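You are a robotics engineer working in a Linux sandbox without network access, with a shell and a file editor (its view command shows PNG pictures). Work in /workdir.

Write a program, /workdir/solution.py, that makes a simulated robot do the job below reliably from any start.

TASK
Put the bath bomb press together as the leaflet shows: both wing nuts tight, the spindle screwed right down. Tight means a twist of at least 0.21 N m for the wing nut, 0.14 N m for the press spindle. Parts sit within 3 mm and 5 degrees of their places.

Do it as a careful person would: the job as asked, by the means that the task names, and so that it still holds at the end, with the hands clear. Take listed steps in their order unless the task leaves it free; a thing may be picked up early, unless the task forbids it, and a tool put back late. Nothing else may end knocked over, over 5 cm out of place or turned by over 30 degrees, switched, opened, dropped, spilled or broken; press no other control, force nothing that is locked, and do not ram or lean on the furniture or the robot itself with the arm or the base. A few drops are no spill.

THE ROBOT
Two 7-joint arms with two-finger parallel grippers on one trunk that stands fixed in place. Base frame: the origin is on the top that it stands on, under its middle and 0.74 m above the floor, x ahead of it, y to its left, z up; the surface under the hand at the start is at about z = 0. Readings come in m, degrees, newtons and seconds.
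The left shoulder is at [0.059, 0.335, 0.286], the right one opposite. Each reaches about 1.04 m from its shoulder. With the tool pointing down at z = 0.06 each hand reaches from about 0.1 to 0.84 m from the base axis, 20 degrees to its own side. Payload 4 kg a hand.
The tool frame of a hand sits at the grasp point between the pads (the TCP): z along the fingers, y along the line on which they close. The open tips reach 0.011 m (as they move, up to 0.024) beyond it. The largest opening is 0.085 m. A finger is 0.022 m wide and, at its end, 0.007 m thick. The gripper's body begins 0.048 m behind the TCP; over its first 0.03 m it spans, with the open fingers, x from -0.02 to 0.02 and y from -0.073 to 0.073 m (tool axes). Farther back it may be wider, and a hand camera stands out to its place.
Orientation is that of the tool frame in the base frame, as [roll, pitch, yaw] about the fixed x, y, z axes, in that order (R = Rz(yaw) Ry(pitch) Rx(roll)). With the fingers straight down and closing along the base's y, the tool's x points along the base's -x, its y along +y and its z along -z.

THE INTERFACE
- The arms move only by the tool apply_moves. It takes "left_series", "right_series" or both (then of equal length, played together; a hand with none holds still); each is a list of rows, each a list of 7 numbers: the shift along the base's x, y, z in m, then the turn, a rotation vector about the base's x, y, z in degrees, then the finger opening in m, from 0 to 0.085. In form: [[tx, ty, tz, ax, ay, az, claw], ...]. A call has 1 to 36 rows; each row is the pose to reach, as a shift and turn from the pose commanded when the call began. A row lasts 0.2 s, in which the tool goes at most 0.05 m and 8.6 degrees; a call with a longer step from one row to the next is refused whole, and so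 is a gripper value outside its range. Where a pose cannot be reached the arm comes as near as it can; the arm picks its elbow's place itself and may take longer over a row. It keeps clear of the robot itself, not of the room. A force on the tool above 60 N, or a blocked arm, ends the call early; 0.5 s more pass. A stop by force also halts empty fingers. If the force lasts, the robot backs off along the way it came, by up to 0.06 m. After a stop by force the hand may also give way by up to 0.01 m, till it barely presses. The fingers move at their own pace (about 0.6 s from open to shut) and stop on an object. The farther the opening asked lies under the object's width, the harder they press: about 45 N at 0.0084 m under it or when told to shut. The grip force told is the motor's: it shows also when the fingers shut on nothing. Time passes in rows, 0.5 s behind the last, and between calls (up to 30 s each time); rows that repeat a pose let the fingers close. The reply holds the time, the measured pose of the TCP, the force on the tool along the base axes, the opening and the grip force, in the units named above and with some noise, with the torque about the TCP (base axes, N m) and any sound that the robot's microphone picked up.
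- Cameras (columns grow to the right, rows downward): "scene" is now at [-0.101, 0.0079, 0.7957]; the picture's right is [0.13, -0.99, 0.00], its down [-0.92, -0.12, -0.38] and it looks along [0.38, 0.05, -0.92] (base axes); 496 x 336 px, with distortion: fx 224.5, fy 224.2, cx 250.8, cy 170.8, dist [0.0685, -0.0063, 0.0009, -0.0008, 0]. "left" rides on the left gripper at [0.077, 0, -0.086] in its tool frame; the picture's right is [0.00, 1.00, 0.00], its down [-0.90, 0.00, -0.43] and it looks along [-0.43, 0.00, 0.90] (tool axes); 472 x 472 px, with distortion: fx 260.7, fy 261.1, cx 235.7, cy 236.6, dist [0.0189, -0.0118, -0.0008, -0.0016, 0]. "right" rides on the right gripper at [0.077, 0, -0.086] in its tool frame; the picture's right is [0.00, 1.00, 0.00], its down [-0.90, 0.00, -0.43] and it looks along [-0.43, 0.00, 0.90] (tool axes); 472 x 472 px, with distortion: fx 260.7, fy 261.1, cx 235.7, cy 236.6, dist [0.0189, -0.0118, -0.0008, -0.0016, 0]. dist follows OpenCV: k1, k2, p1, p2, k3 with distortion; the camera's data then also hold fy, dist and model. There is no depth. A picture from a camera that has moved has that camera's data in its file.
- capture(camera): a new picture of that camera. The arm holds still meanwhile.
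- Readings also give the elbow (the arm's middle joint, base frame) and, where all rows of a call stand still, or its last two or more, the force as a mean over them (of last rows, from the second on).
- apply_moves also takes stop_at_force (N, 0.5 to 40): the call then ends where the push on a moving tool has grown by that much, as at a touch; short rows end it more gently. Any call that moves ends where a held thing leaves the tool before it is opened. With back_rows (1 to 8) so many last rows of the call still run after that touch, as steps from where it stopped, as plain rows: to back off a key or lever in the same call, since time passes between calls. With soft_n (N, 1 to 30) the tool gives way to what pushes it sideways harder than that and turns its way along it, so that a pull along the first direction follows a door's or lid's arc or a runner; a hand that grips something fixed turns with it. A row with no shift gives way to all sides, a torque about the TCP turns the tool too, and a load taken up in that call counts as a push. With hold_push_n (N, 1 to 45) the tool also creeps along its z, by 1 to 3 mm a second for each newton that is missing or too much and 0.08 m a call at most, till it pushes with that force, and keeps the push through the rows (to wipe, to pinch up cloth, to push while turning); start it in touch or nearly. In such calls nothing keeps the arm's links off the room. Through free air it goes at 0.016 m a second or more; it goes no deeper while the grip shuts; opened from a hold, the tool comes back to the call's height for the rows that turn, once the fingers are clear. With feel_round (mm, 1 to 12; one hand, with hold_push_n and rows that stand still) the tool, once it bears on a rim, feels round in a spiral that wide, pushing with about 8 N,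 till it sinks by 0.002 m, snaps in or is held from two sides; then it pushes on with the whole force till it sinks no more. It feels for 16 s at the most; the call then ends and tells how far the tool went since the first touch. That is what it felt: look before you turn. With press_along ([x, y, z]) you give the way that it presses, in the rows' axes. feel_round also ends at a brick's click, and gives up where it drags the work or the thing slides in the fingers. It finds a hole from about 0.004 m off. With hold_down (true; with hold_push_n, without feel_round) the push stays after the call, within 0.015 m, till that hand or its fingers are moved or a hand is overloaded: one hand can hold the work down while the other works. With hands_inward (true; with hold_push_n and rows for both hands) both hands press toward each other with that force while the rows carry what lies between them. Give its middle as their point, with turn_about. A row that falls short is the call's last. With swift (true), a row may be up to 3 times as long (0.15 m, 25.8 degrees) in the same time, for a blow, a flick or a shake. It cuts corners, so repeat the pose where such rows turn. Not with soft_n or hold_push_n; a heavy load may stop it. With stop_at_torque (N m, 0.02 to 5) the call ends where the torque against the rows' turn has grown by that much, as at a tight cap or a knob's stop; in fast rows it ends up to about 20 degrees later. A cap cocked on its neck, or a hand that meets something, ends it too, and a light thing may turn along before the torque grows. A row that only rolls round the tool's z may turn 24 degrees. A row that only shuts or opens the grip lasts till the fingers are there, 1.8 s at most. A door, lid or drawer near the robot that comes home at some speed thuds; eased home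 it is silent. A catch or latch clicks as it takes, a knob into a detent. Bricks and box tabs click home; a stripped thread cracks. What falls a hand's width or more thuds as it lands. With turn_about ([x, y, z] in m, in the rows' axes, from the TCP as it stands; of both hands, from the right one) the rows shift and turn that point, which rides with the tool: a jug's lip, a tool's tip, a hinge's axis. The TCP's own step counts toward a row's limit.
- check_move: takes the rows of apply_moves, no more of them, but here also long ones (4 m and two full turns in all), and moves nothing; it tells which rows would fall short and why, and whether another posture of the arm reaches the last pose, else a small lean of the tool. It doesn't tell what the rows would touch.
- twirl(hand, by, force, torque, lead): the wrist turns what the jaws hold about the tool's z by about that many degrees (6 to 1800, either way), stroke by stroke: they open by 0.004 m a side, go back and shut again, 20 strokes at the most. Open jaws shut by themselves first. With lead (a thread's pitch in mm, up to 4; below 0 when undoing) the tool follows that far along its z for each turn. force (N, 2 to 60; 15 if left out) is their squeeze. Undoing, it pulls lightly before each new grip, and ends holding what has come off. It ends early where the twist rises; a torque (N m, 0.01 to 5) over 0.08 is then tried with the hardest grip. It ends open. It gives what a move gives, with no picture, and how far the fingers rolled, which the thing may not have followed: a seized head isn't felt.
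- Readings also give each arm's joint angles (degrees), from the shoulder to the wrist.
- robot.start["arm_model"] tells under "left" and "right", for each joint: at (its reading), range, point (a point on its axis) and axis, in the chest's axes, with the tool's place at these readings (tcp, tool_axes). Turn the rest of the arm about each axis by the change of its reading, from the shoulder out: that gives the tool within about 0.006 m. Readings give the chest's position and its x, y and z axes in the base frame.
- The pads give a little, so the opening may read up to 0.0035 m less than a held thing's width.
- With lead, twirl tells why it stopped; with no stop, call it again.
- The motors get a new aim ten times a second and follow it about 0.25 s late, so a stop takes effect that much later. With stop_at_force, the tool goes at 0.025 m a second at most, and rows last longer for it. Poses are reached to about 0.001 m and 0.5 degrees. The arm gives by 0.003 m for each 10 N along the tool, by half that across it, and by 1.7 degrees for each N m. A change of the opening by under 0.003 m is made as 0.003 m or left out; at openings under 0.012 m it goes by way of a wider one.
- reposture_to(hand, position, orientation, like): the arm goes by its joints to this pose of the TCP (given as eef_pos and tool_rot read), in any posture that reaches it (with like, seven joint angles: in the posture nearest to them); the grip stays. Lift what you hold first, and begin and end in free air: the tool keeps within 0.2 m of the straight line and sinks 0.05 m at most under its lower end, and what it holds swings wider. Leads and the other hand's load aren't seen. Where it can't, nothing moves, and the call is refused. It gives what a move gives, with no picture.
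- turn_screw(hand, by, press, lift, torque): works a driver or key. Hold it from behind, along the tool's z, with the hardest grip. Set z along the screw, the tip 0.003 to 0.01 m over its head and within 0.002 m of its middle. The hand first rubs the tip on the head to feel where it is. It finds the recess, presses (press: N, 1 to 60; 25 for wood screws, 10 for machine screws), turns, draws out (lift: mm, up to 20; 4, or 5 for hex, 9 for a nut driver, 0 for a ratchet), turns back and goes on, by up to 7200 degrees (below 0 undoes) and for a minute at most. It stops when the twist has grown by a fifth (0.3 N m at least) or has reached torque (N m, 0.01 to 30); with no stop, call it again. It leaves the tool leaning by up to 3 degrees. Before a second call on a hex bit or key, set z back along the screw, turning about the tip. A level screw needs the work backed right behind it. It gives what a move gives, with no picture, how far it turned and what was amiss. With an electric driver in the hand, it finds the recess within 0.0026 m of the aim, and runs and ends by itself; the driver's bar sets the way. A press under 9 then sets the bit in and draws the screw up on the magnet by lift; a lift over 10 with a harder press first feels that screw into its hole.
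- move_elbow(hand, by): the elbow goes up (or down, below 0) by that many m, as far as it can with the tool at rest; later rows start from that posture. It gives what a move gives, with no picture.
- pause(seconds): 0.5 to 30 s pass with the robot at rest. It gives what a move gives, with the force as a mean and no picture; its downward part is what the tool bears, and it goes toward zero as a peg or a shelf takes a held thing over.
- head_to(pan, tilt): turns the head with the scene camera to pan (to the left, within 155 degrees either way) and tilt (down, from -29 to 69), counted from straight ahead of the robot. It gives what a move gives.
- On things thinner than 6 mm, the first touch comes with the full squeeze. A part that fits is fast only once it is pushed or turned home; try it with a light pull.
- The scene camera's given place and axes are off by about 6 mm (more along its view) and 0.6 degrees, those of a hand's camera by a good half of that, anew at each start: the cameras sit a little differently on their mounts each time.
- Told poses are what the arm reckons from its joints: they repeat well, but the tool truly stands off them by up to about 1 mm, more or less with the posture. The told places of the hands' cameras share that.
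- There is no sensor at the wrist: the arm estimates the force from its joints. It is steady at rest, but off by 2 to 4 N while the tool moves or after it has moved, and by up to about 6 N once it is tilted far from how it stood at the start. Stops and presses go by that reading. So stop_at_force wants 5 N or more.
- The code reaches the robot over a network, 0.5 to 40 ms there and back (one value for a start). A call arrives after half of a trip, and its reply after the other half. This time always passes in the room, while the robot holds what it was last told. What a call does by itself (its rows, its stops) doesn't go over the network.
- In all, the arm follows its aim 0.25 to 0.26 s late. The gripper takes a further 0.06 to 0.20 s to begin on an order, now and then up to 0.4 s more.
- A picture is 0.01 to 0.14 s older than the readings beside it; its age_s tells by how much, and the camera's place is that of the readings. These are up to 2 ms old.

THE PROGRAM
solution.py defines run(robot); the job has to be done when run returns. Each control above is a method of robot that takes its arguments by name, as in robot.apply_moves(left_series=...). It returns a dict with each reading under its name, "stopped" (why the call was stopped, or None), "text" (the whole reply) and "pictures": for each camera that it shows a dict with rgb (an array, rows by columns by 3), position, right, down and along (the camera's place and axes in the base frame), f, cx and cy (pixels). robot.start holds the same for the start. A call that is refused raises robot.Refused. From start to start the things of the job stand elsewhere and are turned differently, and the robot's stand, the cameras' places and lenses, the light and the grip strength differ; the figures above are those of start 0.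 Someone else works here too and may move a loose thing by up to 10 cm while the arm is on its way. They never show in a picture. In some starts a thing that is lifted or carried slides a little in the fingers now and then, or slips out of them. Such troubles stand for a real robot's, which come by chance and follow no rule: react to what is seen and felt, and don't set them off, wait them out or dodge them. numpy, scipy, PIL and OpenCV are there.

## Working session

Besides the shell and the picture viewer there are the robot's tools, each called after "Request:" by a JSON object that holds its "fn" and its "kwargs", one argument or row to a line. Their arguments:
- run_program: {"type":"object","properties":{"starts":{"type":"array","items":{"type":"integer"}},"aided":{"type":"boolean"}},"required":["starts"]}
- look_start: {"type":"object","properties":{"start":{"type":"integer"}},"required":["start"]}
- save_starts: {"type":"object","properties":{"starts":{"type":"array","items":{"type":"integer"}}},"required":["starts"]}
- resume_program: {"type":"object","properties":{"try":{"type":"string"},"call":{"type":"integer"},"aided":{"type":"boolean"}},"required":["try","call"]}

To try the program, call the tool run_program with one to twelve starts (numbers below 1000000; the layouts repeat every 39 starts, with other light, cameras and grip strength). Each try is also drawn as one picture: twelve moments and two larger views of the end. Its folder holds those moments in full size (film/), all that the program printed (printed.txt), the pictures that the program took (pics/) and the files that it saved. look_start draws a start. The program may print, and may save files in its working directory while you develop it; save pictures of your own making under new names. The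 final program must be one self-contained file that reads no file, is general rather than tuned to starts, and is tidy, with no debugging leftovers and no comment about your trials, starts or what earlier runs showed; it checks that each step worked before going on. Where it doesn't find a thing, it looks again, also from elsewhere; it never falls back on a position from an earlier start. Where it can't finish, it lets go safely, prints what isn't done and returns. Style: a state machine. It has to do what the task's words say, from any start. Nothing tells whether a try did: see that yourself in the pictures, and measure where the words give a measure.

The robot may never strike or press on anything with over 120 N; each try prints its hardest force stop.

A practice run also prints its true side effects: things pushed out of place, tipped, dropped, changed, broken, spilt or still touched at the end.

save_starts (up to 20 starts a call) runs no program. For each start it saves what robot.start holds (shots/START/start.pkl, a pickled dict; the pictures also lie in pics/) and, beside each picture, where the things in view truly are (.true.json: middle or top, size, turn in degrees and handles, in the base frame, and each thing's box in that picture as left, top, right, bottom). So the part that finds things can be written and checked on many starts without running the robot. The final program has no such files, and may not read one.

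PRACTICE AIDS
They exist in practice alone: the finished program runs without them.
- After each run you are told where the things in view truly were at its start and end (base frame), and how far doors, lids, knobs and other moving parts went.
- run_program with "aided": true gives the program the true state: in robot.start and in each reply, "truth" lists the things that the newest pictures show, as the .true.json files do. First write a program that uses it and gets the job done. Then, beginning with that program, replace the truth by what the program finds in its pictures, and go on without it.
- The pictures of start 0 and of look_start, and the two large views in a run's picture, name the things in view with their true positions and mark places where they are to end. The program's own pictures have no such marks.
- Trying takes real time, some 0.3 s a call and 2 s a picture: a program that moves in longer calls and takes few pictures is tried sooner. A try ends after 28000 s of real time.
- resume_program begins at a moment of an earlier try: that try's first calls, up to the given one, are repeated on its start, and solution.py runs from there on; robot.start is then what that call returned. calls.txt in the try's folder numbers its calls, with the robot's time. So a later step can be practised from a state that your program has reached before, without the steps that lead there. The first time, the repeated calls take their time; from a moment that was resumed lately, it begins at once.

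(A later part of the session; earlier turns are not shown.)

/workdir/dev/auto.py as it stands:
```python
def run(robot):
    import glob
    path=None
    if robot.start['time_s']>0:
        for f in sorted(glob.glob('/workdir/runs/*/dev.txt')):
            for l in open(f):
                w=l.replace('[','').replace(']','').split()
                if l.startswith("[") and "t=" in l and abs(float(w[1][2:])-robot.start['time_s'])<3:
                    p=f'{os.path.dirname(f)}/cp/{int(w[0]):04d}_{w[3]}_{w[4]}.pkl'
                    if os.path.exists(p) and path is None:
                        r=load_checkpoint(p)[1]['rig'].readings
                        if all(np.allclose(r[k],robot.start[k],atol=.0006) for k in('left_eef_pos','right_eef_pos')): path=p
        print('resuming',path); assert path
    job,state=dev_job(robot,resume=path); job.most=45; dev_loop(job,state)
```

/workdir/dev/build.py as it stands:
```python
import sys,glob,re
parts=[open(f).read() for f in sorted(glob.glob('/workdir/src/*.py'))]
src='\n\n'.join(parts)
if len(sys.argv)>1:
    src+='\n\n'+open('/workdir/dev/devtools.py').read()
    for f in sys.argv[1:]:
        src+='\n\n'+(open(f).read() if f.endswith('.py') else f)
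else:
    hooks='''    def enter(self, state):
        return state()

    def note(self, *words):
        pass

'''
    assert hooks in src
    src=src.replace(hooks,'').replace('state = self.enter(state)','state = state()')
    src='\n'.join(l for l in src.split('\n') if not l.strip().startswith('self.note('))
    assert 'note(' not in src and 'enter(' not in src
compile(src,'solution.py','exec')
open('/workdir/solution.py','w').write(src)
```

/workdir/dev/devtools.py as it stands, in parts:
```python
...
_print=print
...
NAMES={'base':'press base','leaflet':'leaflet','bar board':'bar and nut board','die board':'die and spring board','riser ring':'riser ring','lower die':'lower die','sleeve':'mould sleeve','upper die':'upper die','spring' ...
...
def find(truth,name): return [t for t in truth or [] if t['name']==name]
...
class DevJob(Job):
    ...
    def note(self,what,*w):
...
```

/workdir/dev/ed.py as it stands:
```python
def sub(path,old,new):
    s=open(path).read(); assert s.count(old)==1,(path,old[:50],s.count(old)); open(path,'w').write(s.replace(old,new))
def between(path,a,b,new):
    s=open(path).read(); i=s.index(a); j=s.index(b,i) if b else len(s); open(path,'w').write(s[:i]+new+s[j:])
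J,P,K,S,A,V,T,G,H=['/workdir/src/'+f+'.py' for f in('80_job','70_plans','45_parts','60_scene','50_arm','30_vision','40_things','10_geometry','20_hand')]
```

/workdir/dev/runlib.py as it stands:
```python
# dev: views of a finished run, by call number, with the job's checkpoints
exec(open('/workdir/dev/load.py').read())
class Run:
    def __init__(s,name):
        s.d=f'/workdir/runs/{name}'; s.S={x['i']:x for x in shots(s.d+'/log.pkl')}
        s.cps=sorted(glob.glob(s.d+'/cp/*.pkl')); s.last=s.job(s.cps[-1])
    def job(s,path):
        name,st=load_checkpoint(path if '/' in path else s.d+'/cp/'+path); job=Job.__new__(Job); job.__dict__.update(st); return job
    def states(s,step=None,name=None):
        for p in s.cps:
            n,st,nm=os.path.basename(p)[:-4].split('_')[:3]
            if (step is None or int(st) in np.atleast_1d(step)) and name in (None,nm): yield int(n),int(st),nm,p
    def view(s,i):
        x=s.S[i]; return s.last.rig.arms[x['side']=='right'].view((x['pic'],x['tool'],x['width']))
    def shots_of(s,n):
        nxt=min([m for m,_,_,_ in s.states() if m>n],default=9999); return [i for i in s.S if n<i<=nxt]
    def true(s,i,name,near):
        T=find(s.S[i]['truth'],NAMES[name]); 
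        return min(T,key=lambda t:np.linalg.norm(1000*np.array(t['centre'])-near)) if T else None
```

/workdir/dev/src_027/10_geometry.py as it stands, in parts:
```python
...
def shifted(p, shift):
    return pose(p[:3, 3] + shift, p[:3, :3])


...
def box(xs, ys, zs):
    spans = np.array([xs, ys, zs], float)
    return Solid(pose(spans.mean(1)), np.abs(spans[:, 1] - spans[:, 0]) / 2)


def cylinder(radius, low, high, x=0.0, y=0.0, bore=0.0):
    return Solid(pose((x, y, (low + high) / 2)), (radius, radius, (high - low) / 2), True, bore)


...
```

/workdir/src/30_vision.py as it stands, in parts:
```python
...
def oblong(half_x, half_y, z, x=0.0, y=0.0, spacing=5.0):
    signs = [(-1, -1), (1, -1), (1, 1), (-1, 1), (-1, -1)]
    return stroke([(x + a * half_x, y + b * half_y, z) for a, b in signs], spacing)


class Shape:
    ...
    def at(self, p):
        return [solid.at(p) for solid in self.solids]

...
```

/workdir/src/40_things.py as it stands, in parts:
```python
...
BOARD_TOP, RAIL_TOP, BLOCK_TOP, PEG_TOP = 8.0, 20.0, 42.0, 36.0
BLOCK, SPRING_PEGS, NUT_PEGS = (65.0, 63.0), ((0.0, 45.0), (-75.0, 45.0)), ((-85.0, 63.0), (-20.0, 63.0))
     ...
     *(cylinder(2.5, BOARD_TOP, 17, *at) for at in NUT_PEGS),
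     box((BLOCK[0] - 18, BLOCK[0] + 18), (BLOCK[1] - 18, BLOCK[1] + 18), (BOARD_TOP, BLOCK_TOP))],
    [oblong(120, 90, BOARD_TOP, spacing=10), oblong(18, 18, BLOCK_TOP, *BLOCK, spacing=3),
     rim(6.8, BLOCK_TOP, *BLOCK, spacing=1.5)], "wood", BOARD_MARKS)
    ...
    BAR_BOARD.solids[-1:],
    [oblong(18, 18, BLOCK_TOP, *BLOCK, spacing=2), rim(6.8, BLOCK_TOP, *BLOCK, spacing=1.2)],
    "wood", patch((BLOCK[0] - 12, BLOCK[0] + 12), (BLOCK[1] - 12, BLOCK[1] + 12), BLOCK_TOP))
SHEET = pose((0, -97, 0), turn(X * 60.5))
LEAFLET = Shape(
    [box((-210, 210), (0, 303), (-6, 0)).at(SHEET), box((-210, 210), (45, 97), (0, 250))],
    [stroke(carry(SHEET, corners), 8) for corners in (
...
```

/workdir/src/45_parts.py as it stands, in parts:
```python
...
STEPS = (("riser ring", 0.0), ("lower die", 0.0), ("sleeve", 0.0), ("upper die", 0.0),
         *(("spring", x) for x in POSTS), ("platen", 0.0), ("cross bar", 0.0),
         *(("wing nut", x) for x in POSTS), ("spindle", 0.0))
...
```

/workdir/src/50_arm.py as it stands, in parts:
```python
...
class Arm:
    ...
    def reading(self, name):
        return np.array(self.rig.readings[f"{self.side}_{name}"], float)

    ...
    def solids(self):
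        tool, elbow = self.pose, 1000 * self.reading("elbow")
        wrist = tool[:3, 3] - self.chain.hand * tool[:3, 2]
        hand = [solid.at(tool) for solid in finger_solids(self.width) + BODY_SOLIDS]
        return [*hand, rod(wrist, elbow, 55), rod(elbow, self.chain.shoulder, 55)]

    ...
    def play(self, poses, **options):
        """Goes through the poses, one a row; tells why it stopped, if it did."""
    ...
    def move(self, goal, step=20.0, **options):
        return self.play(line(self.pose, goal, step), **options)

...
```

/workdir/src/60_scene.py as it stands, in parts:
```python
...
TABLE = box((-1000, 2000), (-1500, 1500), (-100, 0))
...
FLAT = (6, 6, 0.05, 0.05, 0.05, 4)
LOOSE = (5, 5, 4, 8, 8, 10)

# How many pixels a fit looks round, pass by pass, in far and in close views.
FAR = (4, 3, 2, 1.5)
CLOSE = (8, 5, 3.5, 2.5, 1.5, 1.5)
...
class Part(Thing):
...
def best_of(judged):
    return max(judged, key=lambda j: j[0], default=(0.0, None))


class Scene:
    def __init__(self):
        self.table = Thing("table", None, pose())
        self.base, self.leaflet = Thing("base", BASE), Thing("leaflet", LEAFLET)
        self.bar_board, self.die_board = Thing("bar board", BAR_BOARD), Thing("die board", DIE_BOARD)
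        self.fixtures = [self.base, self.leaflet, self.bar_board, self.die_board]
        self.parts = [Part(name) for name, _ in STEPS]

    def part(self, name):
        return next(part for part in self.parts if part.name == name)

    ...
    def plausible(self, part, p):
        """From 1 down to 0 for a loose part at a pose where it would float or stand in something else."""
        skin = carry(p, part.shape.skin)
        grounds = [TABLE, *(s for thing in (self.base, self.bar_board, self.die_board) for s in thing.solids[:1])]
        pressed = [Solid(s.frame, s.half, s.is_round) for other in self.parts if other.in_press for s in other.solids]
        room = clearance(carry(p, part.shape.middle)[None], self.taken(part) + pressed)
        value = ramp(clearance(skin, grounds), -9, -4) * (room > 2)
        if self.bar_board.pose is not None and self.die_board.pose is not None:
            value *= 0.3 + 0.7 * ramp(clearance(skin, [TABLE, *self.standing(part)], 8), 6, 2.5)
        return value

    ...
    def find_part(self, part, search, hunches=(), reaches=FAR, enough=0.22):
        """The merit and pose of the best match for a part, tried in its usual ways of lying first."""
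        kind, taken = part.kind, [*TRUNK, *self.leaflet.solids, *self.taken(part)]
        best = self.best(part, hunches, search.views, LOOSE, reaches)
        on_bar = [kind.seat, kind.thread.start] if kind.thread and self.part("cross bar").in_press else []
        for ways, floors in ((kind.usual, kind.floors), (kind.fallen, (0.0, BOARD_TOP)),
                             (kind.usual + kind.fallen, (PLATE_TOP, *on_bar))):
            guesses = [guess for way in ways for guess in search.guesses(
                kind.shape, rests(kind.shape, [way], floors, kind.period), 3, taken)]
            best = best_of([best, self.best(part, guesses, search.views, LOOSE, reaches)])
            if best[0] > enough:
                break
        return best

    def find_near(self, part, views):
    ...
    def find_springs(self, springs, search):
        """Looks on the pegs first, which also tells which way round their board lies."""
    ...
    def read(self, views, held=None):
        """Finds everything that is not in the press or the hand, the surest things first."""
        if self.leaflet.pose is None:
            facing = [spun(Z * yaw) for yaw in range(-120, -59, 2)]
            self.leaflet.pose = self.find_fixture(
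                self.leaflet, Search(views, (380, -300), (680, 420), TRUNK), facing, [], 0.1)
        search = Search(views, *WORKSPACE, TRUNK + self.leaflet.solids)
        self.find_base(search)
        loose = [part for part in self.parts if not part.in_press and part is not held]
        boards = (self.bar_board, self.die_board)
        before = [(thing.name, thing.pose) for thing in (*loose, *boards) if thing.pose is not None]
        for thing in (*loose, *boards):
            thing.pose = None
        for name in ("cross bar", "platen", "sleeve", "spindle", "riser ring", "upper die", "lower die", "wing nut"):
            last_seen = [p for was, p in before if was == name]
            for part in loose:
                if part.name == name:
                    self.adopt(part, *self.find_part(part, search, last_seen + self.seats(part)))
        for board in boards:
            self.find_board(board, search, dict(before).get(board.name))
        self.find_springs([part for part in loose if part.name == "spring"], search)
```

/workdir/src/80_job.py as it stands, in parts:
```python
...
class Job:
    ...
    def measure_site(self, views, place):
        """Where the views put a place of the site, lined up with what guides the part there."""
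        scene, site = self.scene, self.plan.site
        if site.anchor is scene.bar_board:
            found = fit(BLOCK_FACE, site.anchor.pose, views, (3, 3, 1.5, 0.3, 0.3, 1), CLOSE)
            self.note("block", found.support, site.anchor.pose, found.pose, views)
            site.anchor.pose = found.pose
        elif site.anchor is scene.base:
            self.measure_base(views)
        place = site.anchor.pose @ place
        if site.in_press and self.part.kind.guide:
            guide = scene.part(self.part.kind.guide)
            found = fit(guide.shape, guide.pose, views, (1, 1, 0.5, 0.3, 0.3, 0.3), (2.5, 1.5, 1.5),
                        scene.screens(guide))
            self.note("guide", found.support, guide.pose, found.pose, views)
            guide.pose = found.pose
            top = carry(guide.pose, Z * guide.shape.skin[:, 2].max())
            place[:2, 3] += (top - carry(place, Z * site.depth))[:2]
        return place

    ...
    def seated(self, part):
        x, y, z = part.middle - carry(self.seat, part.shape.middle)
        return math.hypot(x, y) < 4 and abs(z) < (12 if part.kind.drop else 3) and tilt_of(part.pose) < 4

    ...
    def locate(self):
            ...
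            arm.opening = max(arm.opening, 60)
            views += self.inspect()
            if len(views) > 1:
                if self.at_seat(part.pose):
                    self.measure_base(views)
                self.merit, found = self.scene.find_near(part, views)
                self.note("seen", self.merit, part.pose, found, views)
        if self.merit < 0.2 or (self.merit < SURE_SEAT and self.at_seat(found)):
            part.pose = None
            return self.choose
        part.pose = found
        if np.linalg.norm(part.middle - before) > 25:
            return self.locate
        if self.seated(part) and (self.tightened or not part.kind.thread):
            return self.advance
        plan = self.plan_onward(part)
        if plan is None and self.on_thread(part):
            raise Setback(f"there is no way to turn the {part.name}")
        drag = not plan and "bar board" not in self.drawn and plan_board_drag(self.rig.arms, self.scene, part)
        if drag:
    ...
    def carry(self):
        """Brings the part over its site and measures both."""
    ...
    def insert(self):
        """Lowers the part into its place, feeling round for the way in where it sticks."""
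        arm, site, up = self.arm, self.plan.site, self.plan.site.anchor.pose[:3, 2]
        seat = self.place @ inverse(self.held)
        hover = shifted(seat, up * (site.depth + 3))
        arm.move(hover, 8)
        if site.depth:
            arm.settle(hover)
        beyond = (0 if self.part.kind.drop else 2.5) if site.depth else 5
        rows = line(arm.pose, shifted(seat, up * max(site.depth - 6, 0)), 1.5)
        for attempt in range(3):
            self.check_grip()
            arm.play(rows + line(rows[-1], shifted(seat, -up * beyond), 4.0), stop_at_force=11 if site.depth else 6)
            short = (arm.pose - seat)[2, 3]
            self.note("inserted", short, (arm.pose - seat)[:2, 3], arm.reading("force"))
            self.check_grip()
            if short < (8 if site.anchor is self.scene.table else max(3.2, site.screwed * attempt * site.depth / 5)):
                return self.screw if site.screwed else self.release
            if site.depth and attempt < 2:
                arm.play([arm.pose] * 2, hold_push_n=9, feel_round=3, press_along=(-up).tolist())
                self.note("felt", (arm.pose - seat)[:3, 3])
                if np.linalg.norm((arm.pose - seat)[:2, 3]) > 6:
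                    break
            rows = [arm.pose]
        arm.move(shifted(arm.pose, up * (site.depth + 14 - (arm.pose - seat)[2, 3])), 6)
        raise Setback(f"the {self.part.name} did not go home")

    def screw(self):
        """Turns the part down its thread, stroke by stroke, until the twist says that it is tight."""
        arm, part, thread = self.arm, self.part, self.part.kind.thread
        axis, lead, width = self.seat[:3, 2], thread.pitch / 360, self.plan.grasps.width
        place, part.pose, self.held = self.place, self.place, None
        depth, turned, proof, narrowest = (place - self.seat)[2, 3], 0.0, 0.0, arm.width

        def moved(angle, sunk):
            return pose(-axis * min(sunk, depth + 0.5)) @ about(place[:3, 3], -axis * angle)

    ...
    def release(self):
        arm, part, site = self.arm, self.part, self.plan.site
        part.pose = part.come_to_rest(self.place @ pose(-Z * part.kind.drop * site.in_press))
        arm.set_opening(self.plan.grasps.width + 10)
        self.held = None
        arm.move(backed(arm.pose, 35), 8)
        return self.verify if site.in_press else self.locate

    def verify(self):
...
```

```bash
cd /workdir && cp -r src dev/src_030 && cat > /tmp/e.py <<'E'
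exec(open('/workdir/dev/ed.py').read())
# block
sub(T,"box((BLOCK[0] - 18, BLOCK[0] + 18), (BLOCK[1] - 18, BLOCK[1] + 18), (BOARD_TOP, BLOCK_TOP))],","box((BLOCK[0] - 17, BLOCK[0] + 17), (BLOCK[1] - 17, BLOCK[1] + 17), (BOARD_TOP, BLOCK_TOP))],")
sub(T,"oblong(18, 18, BLOCK_TOP, *BLOCK, spacing=3)","oblong(17, 17, BLOCK_TOP, *BLOCK, spacing=3)")
sub(T,"oblong(18, 18, BLOCK_TOP, *BLOCK, spacing=2)","oblong(17, 17, BLOCK_TOP, *BLOCK, spacing=2)")
sub(J,"views, (3, 3, 1.5, 0.3, 0.3, 1), CLOSE)","views, (1.5, 1.5, 0.7, 0.1, 0.1, 1), CLOSE[1:])")
# leaflet
sub(T,"[box((-210, 210), (0, 303), (-6, 0)).at(SHEET)","[box((-210, 210), (0, 303), (-50, 0)).at(SHEET)")
sub(S,"grounds = [TABLE, *(s for thing in (self.base, self.bar_board, self.die_board) for s in thing.solids[:1])]","grounds = [TABLE, *(s for thing in self.fixtures for s in thing.solids[:1])]")
# level fits, blanks
sub(S,"LOOSE = (5, 5, 4, 8, 8, 10)\n","LOOSE = (5, 5, 4, 8, 8, 10)\nRESTING = (5, 5, 0.5, 0.5, 0.5, 10)\n")
sub(S,"""        self.parts = [Part(name) for name, _ in STEPS]
""","""        self.parts = [Part(name) for name, _ in STEPS]
        self.blanks = []  # the names and middles of parts that a closer look has not found since the last survey
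""")
sub(S,"""        best = self.best(part, hunches, search.views, LOOSE, reaches)
""","""        taken += [cylinder(25, -50, 300, *middle[:2]) for name, middle in self.blanks if name == part.name]
        best = self.best(part, hunches, search.views, LOOSE, reaches)
""")
sub(S,"""            best = best_of([best, self.best(part, guesses, search.views, LOOSE, reaches)])
            if best[0] > enough:
                break
        return best
""","""            for spread in (LOOSE, RESTING):
                best = best_of([best, self.best(part, guesses, search.views, spread, reaches)])
                if best[0] > enough:
                    return best
        return best
""")
sub(S,"""        self.find_springs([part for part in loose if part.name == "spring"], search)
""","""        self.find_springs([part for part in loose if part.name == "spring"], search)
        self.blanks.clear()
""")
sub(J,"""            part.pose = None
            return self.choose
""","""            part.pose = None
            self.scene.blanks.append((part.name, before))
            return self.choose
""")
# centring
sub(J,"""                return self.screw if site.screwed else self.release
""","""                return self.screw if site.screwed else self.centre if site.in_press and guided else self.release
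""")
sub(J,"""        beyond = (0 if self.part.kind.drop else 2.5) if site.depth else 5
""","""        beyond, guided = (0 if self.part.kind.drop else 2.5) if site.depth else 5, self.part.kind.guide
""")
sub(J,"""    def screw(self):
""","""    def centre(self):
        \"\"\"The sleeve and the upper die have play on their guides: sets them right on the base's axis.\"\"\"
        arm, middle = self.arm, self.part.shape.middle
        error = (carry(self.seat, middle) - carry(arm.pose @ self.held, middle)) * [1, 1, 0]
        self.note("centre", error)
        if 0.8 < np.linalg.norm(error) < 5:
            low = shifted(arm.pose, error)
            arm.play([shifted(arm.pose, 5 * Z), shifted(low, 5 * Z)])
            arm.move(shifted(low, -Z), 3, stop_at_force=11)
            self.note("centred", (arm.pose - low)[:3, 3], arm.reading("force"))
        self.place = shifted(self.place, (arm.pose @ self.held - self.place)[:3, 3] * [1, 1, 0])
        return self.release

    def screw(self):
""")
sub(J,"""        return self.verify if site.in_press else self.locate
""","""        return self.verify if site.in_press else self.survey if self.misses > 2 else self.locate
""")
sub(J,"""        return math.hypot(x, y) < 4 and abs(z)""","""        play = min(4.0, 2 + self.states / 20) if part.kind.guide and not part.kind.thread else 4.0
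        return math.hypot(x, y) < play and abs(z)""")
E
python3 /tmp/e.py && python3 dev/build.py dev/auto.py && python3 dev/offs.py -v 030_ | cut -c1-170; cat dev/load.py | head -20; grep -n "def load_checkpoint" -A14 dev/devtools.py
```

```text
39 ris m0.7,0.4 t1,0 f1,0 | low m-0.4,-0.1 t-1,0 f0,-1 | sle m-1.0,-0.1 t-1,0 f-1,-1 | upp m-0.8,-0.1 t-1,0 f-1,-1
40 ris m0.2,0.5 t1,0 f0,0 | low m0.5,-0.2 t1,0 f0,1 | sle m0.1,-0.2 t0,0 f0,0 | upp m0.9,0.1 t1,0 f1,1
41 ris m0.5,-0.1 t1,0 f0,0 | low m-0.4,-0.3 t0,0 f0,0 | sle m0.2,1.5 t1,2 f0,1 | upp m0.5,1.8 t1,2 f0,1
42 ris m-0.1,0.6 t0,0 f0,1 | low m-0.1,0.5 t0,0 f0,0 | sle m-0.5,-1.9 t0,-2 f1,-1 | upp m0.1,-2.5 t1,-3 f1,-2
44 ris m-0.2,-0.1 t0,-1 f-1,0 | low m0.2,0.5 t0,0 f0,0 | sle m0.1,1.4 t0,1 f0,2 | upp m-0.1,1.3 t0,1 f0,1
49 ris m-0.6,0.4 t0,1 f0,1 | low m-0.1,0.4 t0,1 f1,0 | sle m0.2,0.8 t0,1 f0,1 | upp m-0.4,1.1 t0,1 f-1,1
52 ris m-0.0,-0.6 t0,-1 f0,0 | low m-0.5,0.1 t0,0 f0,-1 | sle m-0.4,-2.0 t0,-2 f0,-3 | upp m0.2,-2.6 t1,-3 f1,-3
55 ris m-0.4,-0.4 t-1,0 f-1,0 | low m-0.7,-0.4 t-1,0 f-1,0 | sle m-0.4,-0.1 t-1,0 f-1,0 | upp m-0.6,-0.4 t-1,0 f-1,0
73 ris m-0.5,-0.2 t-1,-1 f0,0 | low m-0.3,0.2 t-1,0 f0,1 | sle m-0.7,-0.1 t-1,0 f0,0 | upp m-1.1,-0.8 t-2,-1 f-1,0
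74 ris m-0.5,-0.3 t-1,-1 f0,0 | low m0.5,0.2 t1,0 f1,0 | sle m1.3,-0.8 t1,-1 f2,0 | upp m2.0,-0.7 t2,-1 f2,-1
75 ris m0.5,0.3 t0,0 f0,0 | low m-0.4,-0.6 t-1,0 f-1,0 | sle m-1.4,-1.2 t-1,-1 f-1,-1 | upp m-0.0,-0.5 t-1,-1 f-1,-1
76 ris m-0.2,0.5 t0,0 f0,1 | low m-0.5,-0.5 t0,-1 f0,0 | sle m-0.7,0.0 t0,0 f0,0 | upp m-0.2,1.0 t0,0 f0,0
riser ring after step rms 0.96 max 1.4; final rms 0.71 max 1.0
lower die after step rms 0.82 max 1.0; final rms 0.82 max 1.0
sleeve after step rms 1.35 max 2.2; final rms 1.47 max 3.0
upper die after step rms 1.87 max 3.2; final rms 1.63 max 3.2
measure err rms per axis [[0.45, 0.56], [0.44, 0.4], [0.43, 0.23], [0.57, 0.42]]
import glob,sys,pickle,time
sys.path.insert(0,'/workdir/dev')
from montage import montage
for _f in sorted(glob.glob('/workdir/src/*.py')): exec(compile(open(_f).read(),_f,'exec'),globals())
np.set_printoptions(precision=2,suppress=True,linewidth=200)
import fingers as FG
from scipy.optimize import least_squares
A_=np.arcsin(0.43)
MOUNT0=pose([77,0,-86.5],np.array([[0,1,0],[-np.cos(A_),0,-np.sin(A_)],[-np.sin(A_),0,np.cos(A_)]]).T)
def tool_of(r,h): return pose(1000*np.array(r[h+'_eef_pos']),Rotation.from_euler('xyz',r[h+'_tool_rot'],degrees=True).as_matrix())
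def readlog(path):
    f=open(path,'rb'); L=[]
    try:
        while True: L.append(pickle.load(f))
    except (EOFError,pickle.UnpicklingError): pass
    return [(*e,i) for i,e in enumerate(L[0])] if isinstance(L[0],list) else L
def shots(path):
    out=[]
    for n,k,r,i in readlog(path):
        if isinstance(r,dict) and 'left_eef_pos' in r: last=r
80:def load_checkpoint(path):
81-    class U(pickle.Unpickler):
82-        def persistent_load(s,k): return eval(k,globals())
83-    name,d=U(open(path,'rb')).load(); sc=d['scene']; sc.fixtures=[sc.base,sc.leaflet,sc.bar_board,sc.die_board]; d.setdefault('drawn',{'base'}); d.setdefault('fumbles',0)
84-    return name,d
85-def dev_job(robot,cls=None,resume=None):
86-    cls=cls or DevJob
87-    if not resume: job=cls(Recorder(robot)); return job,job.survey
88-    name,d=load_checkpoint(resume); job=cls.__new__(cls); job.__dict__.update(d)
89-    job.rig.robot=Recorder(robot,int(os.path.basename(resume)[:4]))
90-    if 'left_eef_pos' in robot.start: job.rig.readings=robot.start
91-    return job,getattr(job,name)
92-def dev_loop(job,state):
93-    while state:
94-        job.states+=1
```

```bash
cd /workdir && sed -i "s/d.setdefault('fumbles',0)/d.setdefault('fumbles',0); sc.__dict__.setdefault('blanks',[])/" dev/devtools.py && cat > dev/tread.py <<'E'
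exec(open('/workdir/dev/runlib.py').read())
for pat in sys.argv[1:]:
  for d in sorted(glob.glob(f'/workdir/runs/{pat}*')):
    R=Run(d.split('/')[-1]); o=[]
    for n,st,nm,p in R.states():
        if nm!='survey': continue
        ids=R.shots_of(n)
        if len(ids)<6: continue
        job=R.job(p); sc=job.scene; t0=time.time()
        sc.read([R.view(i) for i in ids], job.part if job.held is not None else None); w=''
        for q in sc.parts:
            if q.in_press or (job.held is not None and q is job.part): continue
            if q.pose is None: w+=f' {q.name}:None'; continue
            T=[t for i in ids for t in find(R.S[i]['truth'],NAMES[q.name])]
            e=min([np.linalg.norm(q.middle-1000*np.array(t['centre'])) for t in T],default=999)
            if e>9: w+=f' {q.name}:{e:.0f}'
        o.append(f'{n}({time.time()-t0:.0f}s):{w or "ok"}')
    _print(d.split('/')[-1],*o,flush=True)
E
(timeout 560 python3 dev/tread.py 030_start4 > /tmp/a.txt 2>&1 & timeout 560 python3 dev/tread.py 030_start5 030_start7 030_start3 > /tmp/b.txt 2>&1; wait); cat /tmp/a.txt /tmp/b.txt | cut -c1-250
```

```text
030_start40 0(19s):ok 422(20s):ok
030_start41 0(29s):ok
030_start42 0(27s):ok 214(30s): spring:None 273(23s):ok 345(25s): spring:None 380(30s): spring:None 421(23s): spring:15 517(18s):ok 681(21s):ok 739(18s):ok
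030_start44 0(30s):ok
030_start49 0(27s):ok 41(29s):ok
030_start52 0(21s):ok 119(30s):ok 669(11s):ok
030_start55 0(29s):ok 255(16s):ok
030_start73 0(25s):ok 48(31s):ok 570(16s):ok 660(12s):ok
030_start74 0(23s):ok
030_start75 0(22s):ok
030_start76 0(25s):ok
030_start39 0(26s):ok
```

```bash
cd /workdir && for r in 024 025 026 027 028 030; do echo -n "$r: "; ls -d runs/${r}_start* 2>/dev/null | sed 's/.*start//' | awk '{printf "%d ", $1%39}'; echo; done; python3 dev/build.py dev/auto.py
```

```text
024: 0 1 13 19 2 5 
025: 10 16 18 19 2 3 4 7 
026: 19 22 26 33 4 7 
027: 6 8 9 11 12 14 15 38 
028: 17 20 21 23 24 25 27 28 29 30 31 32 
030: 0 1 2 3 5 10 13 16 34 35 36 37 
```

Request:
{"fn": "run_program", "kwargs": {
  "starts": [82,84,85,86,87,89,90,92,93,96,97,100],
  "aided": true
}}

```text
start 82: the program ran to its end; ended at 1242 s after 724 calls; force stops 0; side effects: none; picture: runs/031_start82/film.png
truly, at the start (base frame, m): press base middle [0.265, -0.039, 0.085], turned 165.0 degrees; riser ring middle [0.256, 0.187, 0.015], turned -149.0 degrees; lower die middle [0.343, 0.267, 0.027], turned -107.0 degrees; mould sleeve middle [0.434, 0.146, 0.036], turned -137.0 degrees; upper die middle [0.246, 0.277, 0.028], turned -79.0 degrees; press platen middle [0.199, -0.29, 0.024], turned -102.0 degrees; cross bar middle [0.262, -0.303, 0.029], turned -102.0 degrees; return spring middle [0.395, 0.252, 0.059], turned -99.0 degrees; return spring middle [0.406, 0.326, 0.059], turned -99.0 degrees; press spindle middle [0.442, -0.262, 0.021], turned -17.0 degrees; wing nut middle [0.327, -0.235, 0.014], turned 85.0 degrees; wing nut middle [0.342, -0.288, 0.015], turned 74.0 degrees; leaflet middle [0.591, -0.054, 0.133], turned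 -90.0 degrees; bar and nut board middle [0.257, -0.302, 0.021], turned -102.0 degrees; die and spring board middle [0.35, 0.259, 0.018], turned -99.0 degrees
truly, at the end (base frame, m): press base middle [0.265, -0.039, 0.085], turned 165.0 degrees; riser ring middle [0.266, -0.039, 0.023], turned -177.0 degrees; mould sleeve middle [0.267, -0.039, 0.061], turned -75.0 degrees; upper die middle [0.267, -0.039, 0.092], turned -64.0 degrees; press platen middle [0.265, -0.039, 0.122], turned -15.0 degrees; cross bar middle [0.265, -0.039, 0.151], turned -15.0 degrees; return spring middle [0.332, -0.058, 0.067], turned -102.0 degrees; return spring middle [0.198, -0.021, 0.067], turned -89.0 degrees; press spindle middle [0.265, -0.039, 0.165], turned -120.0 degrees; wing nut middle [0.333, -0.057, 0.166], turned -160.0 degrees; wing nut middle [0.198, -0.021, 0.166], turned 172.0 degrees; bar and nut board middle [0.257, -0.302, 0.021], turned -102.0 degrees; die and spring board middle [0.35, 0.259, 0.018], turned -99.0 degrees

start 84: the program ran to its end; ended at 1330 s after 751 calls; force stops 0; side effects: none; picture: runs/031_start84/film.png
truly, at the start (base frame, m): press base middle [0.259, 0.078, 0.085], turned 91.0 degrees; riser ring middle [0.252, 0.277, 0.015], turned -27.0 degrees; lower die middle [0.305, 0.466, 0.024], turned 78.0 degrees; mould sleeve middle [0.45, 0.296, 0.035], turned 176.0 degrees; upper die middle [0.327, 0.36, 0.032], turned 1.0 degrees; press platen middle [0.198, -0.166, 0.024], turned -86.0 degrees; cross bar middle [0.262, -0.162, 0.029], turned -86.0 degrees; return spring middle [0.38, 0.341, 0.059], turned -85.0 degrees; return spring middle [0.374, 0.416, 0.059], turned -85.0 degrees; press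 spindle middle [0.338, -0.282, 0.028], turned -124.0 degrees; wing nut middle [0.324, -0.056, 0.015], turned -66.0 degrees; wing nut middle [0.359, -0.133, 0.007], turned 49.0 degrees; leaflet middle [0.546, -0.054, 0.133], turned -94.0 degrees; die and spring board middle [0.335, 0.338, 0.018], turned -85.0 degrees; bar and nut board middle [0.257, -0.162, 0.021], turned -86.0 degrees
truly, at the end (base frame, m): press base middle [0.259, 0.078, 0.085], turned 91.0 degrees; riser ring middle [0.259, 0.078, 0.023], turned -18.0 degrees; mould sleeve middle [0.259, 0.078, 0.061], turned -158.0 degrees; upper die middle [0.259, 0.079, 0.092], turned 36.0 degrees; press platen middle [0.26, 0.078, 0.122], turned -89.0 degrees; cross bar middle [0.26, 0.078, 0.151], turned -89.0 degrees; return spring middle [0.259, 0.008, 0.067], turned -94.0 degrees; return spring middle [0.259, 0.148, 0.067], turned -84.0 degrees; press spindle middle [0.26, 0.078, 0.165], turned 135.0 degrees; wing nut middle [0.258, 0.148, 0.166], turned -11.0 degrees; wing nut middle [0.26, 0.008, 0.166], turned -37.0 degrees; die and spring board middle [0.335, 0.338, 0.018], turned -85.0 degrees

start 85: the program ran to its end; ended at 1479 s after 843 calls; force stops 0; side effects: none; picture: runs/031_start85/film.png
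truly, at the start (base frame, m): press base middle [0.29, -0.072, 0.085], turned 71.0 degrees; riser ring middle [0.193, 0.107, 0.015], turned -24.0 degrees; lower die middle [0.383, 0.241, 0.023], turned 78.0 degrees; mould sleeve middle [0.187, 0.231, 0.039], turned -156.0 degrees; upper die middle [0.303, 0.313, 0.028], turned 74.0 degrees; press platen middle [0.197, -0.35, 0.024], turned -91.0 degrees; cross bar middle [0.262, -0.351, 0.029], turned -91.0 degrees; return spring middle [0.321, 0.174, 0.059], turned -89.0 degrees; return spring middle [0.321, 0.249, 0.059], turned -89.0 degrees; press spindle middle [0.415, -0.433, 0.021], turned -82.0 degrees; wing nut middle [0.387, -0.245, 0.007], turned 141.0 degrees; wing nut middle [0.308, -0.359, 0.015], turned -96.0 degrees; leaflet middle [0.548, -0.143, 0.133], turned -97.0 degrees; bar and nut board middle [0.257, -0.351, 0.021], turned -91.0 degrees
truly, at the end (base frame, m): press base middle [0.29, -0.072, 0.085], turned 72.0 degrees; riser ring middle [0.29, -0.073, 0.023], turned 22.0 degrees; mould sleeve middle [0.29, -0.072, 0.061], turned 167.0 degrees; upper die middle [0.29, -0.072, 0.092], turned 151.0 degrees; press platen middle [0.29, -0.072, 0.122], turned -109.0 degrees; cross bar middle [0.291, -0.073, 0.151], turned -108.0 degrees; return spring middle [0.312, -0.006, 0.067], turned -75.0 degrees; return spring middle [0.268, -0.139, 0.067], turned -90.0 degrees; press spindle middle [0.291, -0.073, 0.165], turned -63.0 degrees; wing nut middle [0.268, -0.139, 0.166], turned 147.0 degrees; wing nut middle [0.312, -0.006, 0.166], turned 141.0 degrees; bar and nut board middle [0.278, -0.351, 0.021], turned -92.0 degrees

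start 86: the program ran to its end; ended at 1193 s after 698 calls; force stops 0; side effects: none; picture: runs/031_start86/film.png
truly, at the start (base frame, m): press base middle [0.198, 0.03, 0.085], turned 154.0 degrees; riser ring middle [0.266, 0.228, 0.015], turned -74.0 degrees; lower die middle [0.253, 0.401, 0.027], turned 90.0 degrees; mould sleeve middle [0.374, 0.247, 0.039], turned -9.0 degrees; upper die middle [0.276, 0.324, 0.032], turned -101.0 degrees; press platen middle [0.181, -0.267, 0.024], turned -92.0 degrees; cross bar middle [0.246, -0.269, 0.029], turned -92.0 degrees; return spring middle [0.367, 0.306, 0.059], turned -101.0 degrees; return spring middle [0.381, 0.38, 0.059], turned -101.0 degrees; press spindle middle [0.411, -0.263, 0.021], turned 62.0 degrees; wing nut middle [0.37, -0.19, 0.007], turned 164.0 degrees; wing nut middle [0.305, -0.252, 0.017], turned -92.0 degrees; leaflet middle [0.578, 0.027, 0.133], turned -89.0 degrees; bar and nut board middle [0.241, -0.269, 0.021], turned -92.0 degrees; die and spring board middle [0.323, 0.315, 0.018], turned -101.0 degrees
truly, at the end (base frame, m): press base middle [0.198, 0.03, 0.085], turned 154.0 degrees; riser ring middle [0.198, 0.031, 0.023], turned -97.0 degrees; mould sleeve middle [0.199, 0.03, 0.061], turned -72.0 degrees; upper die middle [0.199, 0.03, 0.092], turned -79.0 degrees; press platen middle [0.199, 0.03, 0.122], turned 154.0 degrees; cross bar middle [0.198, 0.03, 0.151], turned -26.0 degrees; return spring middle [0.135, 0.062, 0.067], turned -119.0 degrees; return spring middle [0.262, -0.001, 0.067], turned -175.0 degrees; press spindle middle [0.198, 0.03, 0.165], turned -41.0 degrees; wing nut middle [0.135, 0.061, 0.166], turned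 -170.0 degrees; wing nut middle [0.261, 0.0, 0.166], turned -18.0 degrees; die and spring board middle [0.323, 0.315, 0.018], turned -101.0 degrees; bar and nut board middle [0.241, -0.27, 0.021], turned -93.0 degrees

start 87: the program ran to its end; ended at 1322 s after 737 calls; force stops 0; side effects: none; picture: runs/031_start87/film.png
truly, at the start (base frame, m): press base middle [0.254, 0.015, 0.085], turned -86.0 degrees; riser ring middle [0.219, 0.165, 0.015], turned -104.0 degrees; lower die middle [0.205, 0.399, 0.024], turned -35.0 degrees; mould sleeve middle [0.276, 0.274, 0.039], turned -111.0 degrees; upper die middle [0.287, 0.403, 0.029], turned 70.0 degrees; press platen middle [0.203, -0.255, 0.024], turned -96.0 degrees; cross bar middle [0.268, -0.263, 0.029], turned -96.0 degrees; return spring middle [0.331, 0.259, 0.059], turned -100.0 degrees; return spring middle [0.344, 0.333, 0.059], turned -100.0 degrees; press spindle middle [0.417, -0.291, 0.021], turned -164.0 degrees; wing nut middle [0.347, -0.175, 0.015], turned 90.0 degrees; wing nut middle [0.328, -0.286, 0.015], turned 177.0 degrees; leaflet middle [0.575, 0.12, 0.133], turned -92.0 degrees; bar and nut board middle [0.263, -0.262, 0.021], turned -96.0 degrees; die and spring board middle [0.286, 0.267, 0.018], turned -100.0 degrees
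truly, at the end (base frame, m): press base middle [0.254, 0.015, 0.085], turned -86.0 degrees; riser ring middle [0.253, 0.014, 0.023], turned -120.0 degrees; mould sleeve middle [0.255, 0.016, 0.061], turned -144.0 degrees; upper die middle [0.255, 0.016, 0.092], turned 84.0 degrees; press platen middle [0.254, 0.015, 0.122], turned -86.0 degrees; cross bar middle [0.254, 0.014, 0.151], turned -86.0 degrees; return spring middle [0.259, -0.055, 0.067], turned -95.0 degrees; return spring middle [0.249, 0.085, 0.067], turned -101.0 degrees; press spindle middle [0.254, 0.014, 0.165], turned 124.0 degrees; wing nut middle [0.249, 0.085, 0.166], turned 149.0 degrees; wing nut middle [0.259, -0.055, 0.166], turned -43.0 degrees; bar and nut board middle [0.263, -0.262, 0.021], turned -96.0 degrees; die and spring board middle [0.286, 0.267, 0.018], turned -100.0 degrees

start 89: the program ran to its end; ended at 1430 s after 811 calls; force stops 0; side effects: none; picture: runs/031_start89/film.png
truly, at the start (base frame, m): press base middle [0.2, 0.091, 0.085], turned -168.0 degrees; riser ring middle [0.381, 0.495, 0.012], turned -174.0 degrees; lower die middle [0.227, 0.256, 0.027], turned 95.0 degrees; mould sleeve middle [0.277, 0.333, 0.039], turned 176.0 degrees; upper die middle [0.191, 0.354, 0.029], turned -178.0 degrees; press platen middle [0.228, -0.12, 0.024], turned -90.0 degrees; cross bar middle [0.293, -0.12, 0.029], turned -90.0 degrees; return spring middle [0.337, 0.361, 0.059], turned -90.0 degrees; return spring middle [0.337, 0.436, 0.059], turned -90.0 degrees; press spindle middle [0.399, -0.254, 0.021], turned -19.0 degrees; wing nut middle [0.366, 0.011, 0.01], turned 142.0 degrees; wing nut middle [0.374, -0.122, 0.014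], turned -73.0 degrees; leaflet middle [0.564, 0.137, 0.133], turned -93.0 degrees; die and spring board middle [0.292, 0.361, 0.018], turned -90.0 degrees; bar and nut board middle [0.288, -0.12, 0.021], turned -90.0 degrees
truly, at the end (base frame, m): press base middle [0.2, 0.09, 0.085], turned -168.0 degrees; mould sleeve middle [0.201, 0.091, 0.061], turned 153.0 degrees; upper die middle [0.202, 0.091, 0.092], turned -163.0 degrees; press platen middle [0.201, 0.09, 0.122], turned -168.0 degrees; cross bar middle [0.201, 0.091, 0.151], turned -168.0 degrees; return spring middle [0.131, 0.076, 0.067], turned -44.0 degrees; press spindle middle [0.201, 0.091, 0.165], turned -108.0 degrees; wing nut middle [0.132, 0.076, 0.166], turned -174.0 degrees; wing nut middle [0.269, 0.105, 0.166], turned -20.0 degrees; die and spring board middle [0.292, 0.361, 0.018], turned -90.0 degrees

start 90: the program ran to its end; ended at 1465 s after 797 calls; force stops 0; side effects: none; picture: runs/031_start90/film.png
truly, at the start (base frame, m): press base middle [0.257, 0.179, 0.085], turned -159.0 degrees; riser ring middle [0.195, 0.344, 0.015], turned -100.0 degrees; lower die middle [0.239, 0.535, 0.027], turned -21.0 degrees; mould sleeve middle [0.286, 0.327, 0.039], turned -100.0 degrees; upper die middle [0.241, 0.445, 0.032], turned 77.0 degrees; press platen middle [0.116, -0.103, 0.024], turned -87.0 degrees; cross bar middle [0.181, -0.099, 0.029], turned -87.0 degrees; return spring middle [0.301, 0.406, 0.059], turned -100.0 degrees; return spring middle [0.314, 0.48, 0.059], turned -100.0 degrees; press spindle middle [0.341, -0.105, 0.021], turned 102.0 degrees; wing nut middle [0.205, 0.02, 0.015], turned 122.0 degrees; wing nut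 middle [0.267, -0.015, 0.007], turned -49.0 degrees; leaflet middle [0.494, 0.214, 0.133], turned -93.0 degrees; die and spring board middle [0.256, 0.414, 0.018], turned -100.0 degrees; bar and nut board middle [0.176, -0.099, 0.021], turned -87.0 degrees
truly, at the end (base frame, m): press base middle [0.257, 0.179, 0.085], turned -159.0 degrees; riser ring middle [0.257, 0.179, 0.023], turned -99.0 degrees; mould sleeve middle [0.257, 0.179, 0.061], turned -65.0 degrees; upper die middle [0.257, 0.179, 0.092], turned 97.0 degrees; press platen middle [0.258, 0.179, 0.122], turned -159.0 degrees; cross bar middle [0.258, 0.179, 0.151], turned -159.0 degrees; return spring middle [0.192, 0.154, 0.067], turned -140.0 degrees; return spring middle [0.322, 0.204, 0.067], turned -102.0 degrees; press spindle middle [0.258, 0.179, 0.165], turned 141.0 degrees; wing nut middle [0.322, 0.204, 0.166], turned -46.0 degrees; wing nut middle [0.192, 0.154, 0.166], turned 138.0 degrees; die and spring board middle [0.256, 0.414, 0.018], turned -100.0 degrees; leaflet middle [0.494, 0.214, 0.133], turned -93.0 degrees

start 92: the program ran to its end; ended at 1273 s after 730 calls; force stops 0; side effects: none; picture: runs/031_start92/film.png
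truly, at the start (base frame, m): press base middle [0.213, 0.13, 0.085], turned 31.0 degrees; riser ring middle [0.215, 0.295, 0.015], turned -141.0 degrees; lower die middle [0.383, 0.411, 0.024], turned 164.0 degrees; mould sleeve middle [0.222, 0.419, 0.039], turned -150.0 degrees; upper die middle [0.279, 0.516, 0.028], turned -7.0 degrees; press platen middle [0.148, -0.145, 0.024], turned -77.0 degrees; cross bar middle [0.211, -0.13, 0.029], turned -77.0 degrees; return spring middle [0.326, 0.38, 0.059], turned -88.0 degrees; return spring middle [0.323, 0.455, 0.059], turned -88.0 degrees; press spindle middle [0.324, -0.186, 0.021], turned -178.0 degrees; wing nut middle [0.25, -0.01, 0.015], turned 63.0 degrees; wing nut middle [0.247, -0.069, 0.015], turned 124.0 degrees; leaflet middle [0.552, 0.107, 0.133], turned -84.0 degrees; die and spring board middle [0.281, 0.378, 0.018], turned -88.0 degrees; bar and nut board middle [0.206, -0.131, 0.021], turned -77.0 degrees
truly, at the end (base frame, m): press base middle [0.214, 0.13, 0.085], turned 31.0 degrees; mould sleeve middle [0.213, 0.13, 0.061], turned 169.0 degrees; upper die middle [0.214, 0.13, 0.092], turned -12.0 degrees; press platen middle [0.215, 0.13, 0.122], turned -149.0 degrees; cross bar middle [0.214, 0.129, 0.151], turned -149.0 degrees; return spring middle [0.274, 0.165, 0.067], turned -87.0 degrees; return spring middle [0.153, 0.094, 0.067], turned -93.0 degrees; press spindle middle [0.214, 0.129, 0.165], turned -89.0 degrees; wing nut middle [0.154, 0.094, 0.166], turned 141.0 degrees; wing nut middle [0.274, 0.166, 0.166], turned -41.0 degrees; die and spring board middle [0.281, 0.378, 0.018], turned -88.0 degrees

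start 93: the program ran to its end; ended at 1231 s after 686 calls; force stops 0; side effects: none; picture: runs/031_start93/film.png
truly, at the start (base frame, m): press base middle [0.27, 0.02, 0.085], turned -84.0 degrees; riser ring middle [0.261, 0.205, 0.015], turned -93.0 degrees; lower die middle [0.296, 0.419, 0.024], turned -7.0 degrees; mould sleeve middle [0.347, 0.175, 0.039], turned 156.0 degrees; upper die middle [0.228, 0.293, 0.032], turned 110.0 degrees; press platen middle [0.202, -0.224, 0.024], turned -88.0 degrees; cross bar middle [0.267, -0.221, 0.029], turned -88.0 degrees; return spring middle [0.358, 0.281, 0.059], turned -93.0 degrees; return spring middle [0.361, 0.356, 0.059], turned -93.0 degrees; press spindle middle [0.341, -0.345, 0.028], turned 138.0 degrees; wing nut middle [0.392, -0.106, 0.007], turned 29.0 degrees; wing nut middle [0.324, -0.199, 0.017], turned -88.0 degrees; leaflet middle [0.564, 0.104, 0.133], turned -96.0 degrees; bar and nut board middle [0.262, -0.222, 0.021], turned -88.0 degrees
truly, at the end (base frame, m): press base middle [0.27, 0.02, 0.085], turned -84.0 degrees; riser ring middle [0.271, 0.02, 0.023], turned -77.0 degrees; mould sleeve middle [0.271, 0.02, 0.061], turned -180.0 degrees; upper die middle [0.27, 0.019, 0.092], turned 107.0 degrees; press platen middle [0.271, 0.02, 0.122], turned -84.0 degrees; cross bar middle [0.27, 0.02, 0.151], turned -84.0 degrees; return spring middle [0.263, 0.089, 0.067], turned -89.0 degrees; return spring middle [0.278, -0.05, 0.067], turned -107.0 degrees; press spindle middle [0.27, 0.02, 0.165], turned -128.0 degrees; wing nut middle [0.263, 0.09, 0.166], turned 150.0 degrees; wing nut middle [0.278, -0.049, 0.166], turned -104.0 degrees; die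 and spring board middle [0.313, 0.283, 0.018], turned -93.0 degrees

start 96: the program ran to its end; ended at 1662 s after 951 calls; force stops 0; side effects: none; picture: runs/031_start96/film.png
truly, at the start (base frame, m): press base middle [0.216, 0.138, 0.085], turned -105.0 degrees; riser ring middle [0.23, 0.314, 0.015], turned -94.0 degrees; lower die middle [0.283, 0.509, 0.027], turned -104.0 degrees; mould sleeve middle [0.361, 0.251, 0.035], turned 81.0 degrees; upper die middle [0.396, 0.466, 0.028], turned -90.0 degrees; press platen middle [0.182, -0.107, 0.024], turned -90.0 degrees; cross bar middle [0.247, -0.108, 0.029], turned -90.0 degrees; return spring middle [0.328, 0.387, 0.059], turned -94.0 degrees; return spring middle [0.333, 0.462, 0.059], turned -94.0 degrees; press spindle middle [0.276, -0.26, 0.016], turned 136.0 degrees; wing nut middle [0.32, -0.017, 0.015], turned -106.0 degrees; wing nut middle [0.338, -0.105, 0.009], turned -32.0 degrees; leaflet middle [0.526, 0.159, 0.133], turned -86.0 degrees; die and spring board middle [0.283, 0.39, 0.018], turned -94.0 degrees; bar and nut board middle [0.242, -0.108, 0.021], turned -90.0 degrees
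truly, at the end (base frame, m): press base middle [0.215, 0.138, 0.085], turned -105.0 degrees; riser ring middle [0.215, 0.137, 0.023], turned -76.0 degrees; mould sleeve middle [0.216, 0.137, 0.061], turned 101.0 degrees; upper die middle [0.215, 0.137, 0.092], turned -54.0 degrees; press platen middle [0.216, 0.138, 0.122], turned -105.0 degrees; cross bar middle [0.215, 0.138, 0.151], turned 75.0 degrees; return spring middle [0.234, 0.205, 0.067], turned -70.0 degrees; return spring middle [0.197, 0.07, 0.067], turned -90.0 degrees; press spindle middle [0.215, 0.138, 0.165], turned -105.0 degrees; wing nut middle [0.197, 0.07, 0.166], turned 155.0 degrees; wing nut middle [0.233, 0.205, 0.166], turned -165.0 degrees; die and spring board middle [0.283, 0.386, 0.018], turned -95.0 degrees

start 97: the program ran to its end; ended at 1342 s after 765 calls; force stops 0; side effects: none; picture: runs/031_start97/film.png
truly, at the start (base frame, m): press base middle [0.31, -0.027, 0.085], turned -40.0 degrees; riser ring middle [0.316, 0.181, 0.015], turned -73.0 degrees; lower die middle [0.286, 0.353, 0.027], turned -40.0 degrees; mould sleeve middle [0.431, 0.227, 0.039], turned 30.0 degrees; upper die middle [0.267, 0.255, 0.032], turned 145.0 degrees; press platen middle [0.182, -0.315, 0.024], turned -77.0 degrees; cross bar middle [0.246, -0.301, 0.029], turned -77.0 degrees; return spring middle [0.381, 0.285, 0.059], turned -73.0 degrees; return spring middle [0.359, 0.357, 0.059], turned -73.0 degrees; press spindle middle [0.352, -0.365, 0.028], turned -34.0 degrees; wing nut middle [0.325, -0.238, 0.007], turned -102.0 degrees; wing nut middle [0.393, -0.199, 0.007], turned 142.0 degrees; leaflet middle [0.602, -0.068, 0.133], turned -85.0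 degrees; bar and nut board middle [0.241, -0.302, 0.021], turned -77.0 degrees
truly, at the end (base frame, m): press base middle [0.31, -0.027, 0.085], turned -40.0 degrees; riser ring middle [0.309, -0.027, 0.023], turned -78.0 degrees; mould sleeve middle [0.31, -0.027, 0.061], turned 109.0 degrees; upper die middle [0.31, -0.027, 0.092], turned 136.0 degrees; press platen middle [0.31, -0.027, 0.122], turned -40.0 degrees; cross bar middle [0.31, -0.026, 0.151], turned -40.0 degrees; return spring middle [0.257, 0.019, 0.067], turned -75.0 degrees; return spring middle [0.364, -0.071, 0.067], turned -134.0 degrees; press spindle middle [0.31, -0.026, 0.165], turned 5.0 degrees; wing nut middle [0.256, 0.018, 0.166], turned -173.0 degrees; bar and nut board middle [0.271, -0.306, 0.021], turned -78.0 degrees; die and spring board middle [0.338, 0.272, 0.018], turned -73.0 degrees

start 100: the program ran to its end; ended at 1328 s after 748 calls; force stops 0; side effects: none; picture: runs/031_start100/film.png
truly, at the start (base frame, m): press base middle [0.228, 0.122, 0.085], turned -94.0 degrees; riser ring middle [0.291, 0.283, 0.015], turned -66.0 degrees; lower die middle [0.212, 0.431, 0.027], turned 102.0 degrees; mould sleeve middle [0.393, 0.285, 0.035], turned -76.0 degrees; upper die middle [0.321, 0.516, 0.028], turned 154.0 degrees; press platen middle [0.234, -0.141, 0.024], turned -87.0 degrees; cross bar middle [0.298, -0.137, 0.029], turned -87.0 degrees; return spring middle [0.333, 0.375, 0.059], turned -93.0 degrees; return spring middle [0.336, 0.45, 0.059], turned -93.0 degrees; press spindle middle [0.375, -0.261, 0.028], turned -158.0 degrees; wing nut middle [0.352, -0.029, 0.014], turned 150.0 degrees; wing nut middle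 [0.388, -0.102, 0.007], turned -158.0 degrees; leaflet middle [0.534, 0.019, 0.133], turned -85.0 degrees; bar and nut board middle [0.293, -0.138, 0.021], turned -87.0 degrees; die and spring board middle [0.288, 0.377, 0.018], turned -93.0 degrees
truly, at the end (base frame, m): press base middle [0.229, 0.122, 0.085], turned -94.0 degrees; riser ring middle [0.228, 0.122, 0.023], turned -52.0 degrees; mould sleeve middle [0.229, 0.122, 0.061], turned -31.0 degrees; upper die middle [0.229, 0.121, 0.092], turned -93.0 degrees; press platen middle [0.229, 0.122, 0.122], turned -94.0 degrees; cross bar middle [0.229, 0.122, 0.151], turned -94.0 degrees; return spring middle [0.224, 0.051, 0.067], turned -97.0 degrees; return spring middle [0.234, 0.192, 0.067], turned -143.0 degrees; press spindle middle [0.229, 0.122, 0.165], turned -34.0 degrees; wing nut middle [0.234, 0.191, 0.166], turned -167.0 degrees; wing nut middle [0.224, 0.052, 0.166], turned -35.0 degrees; die and spring board middle [0.288, 0.377, 0.018], turned -93.0 degrees
```

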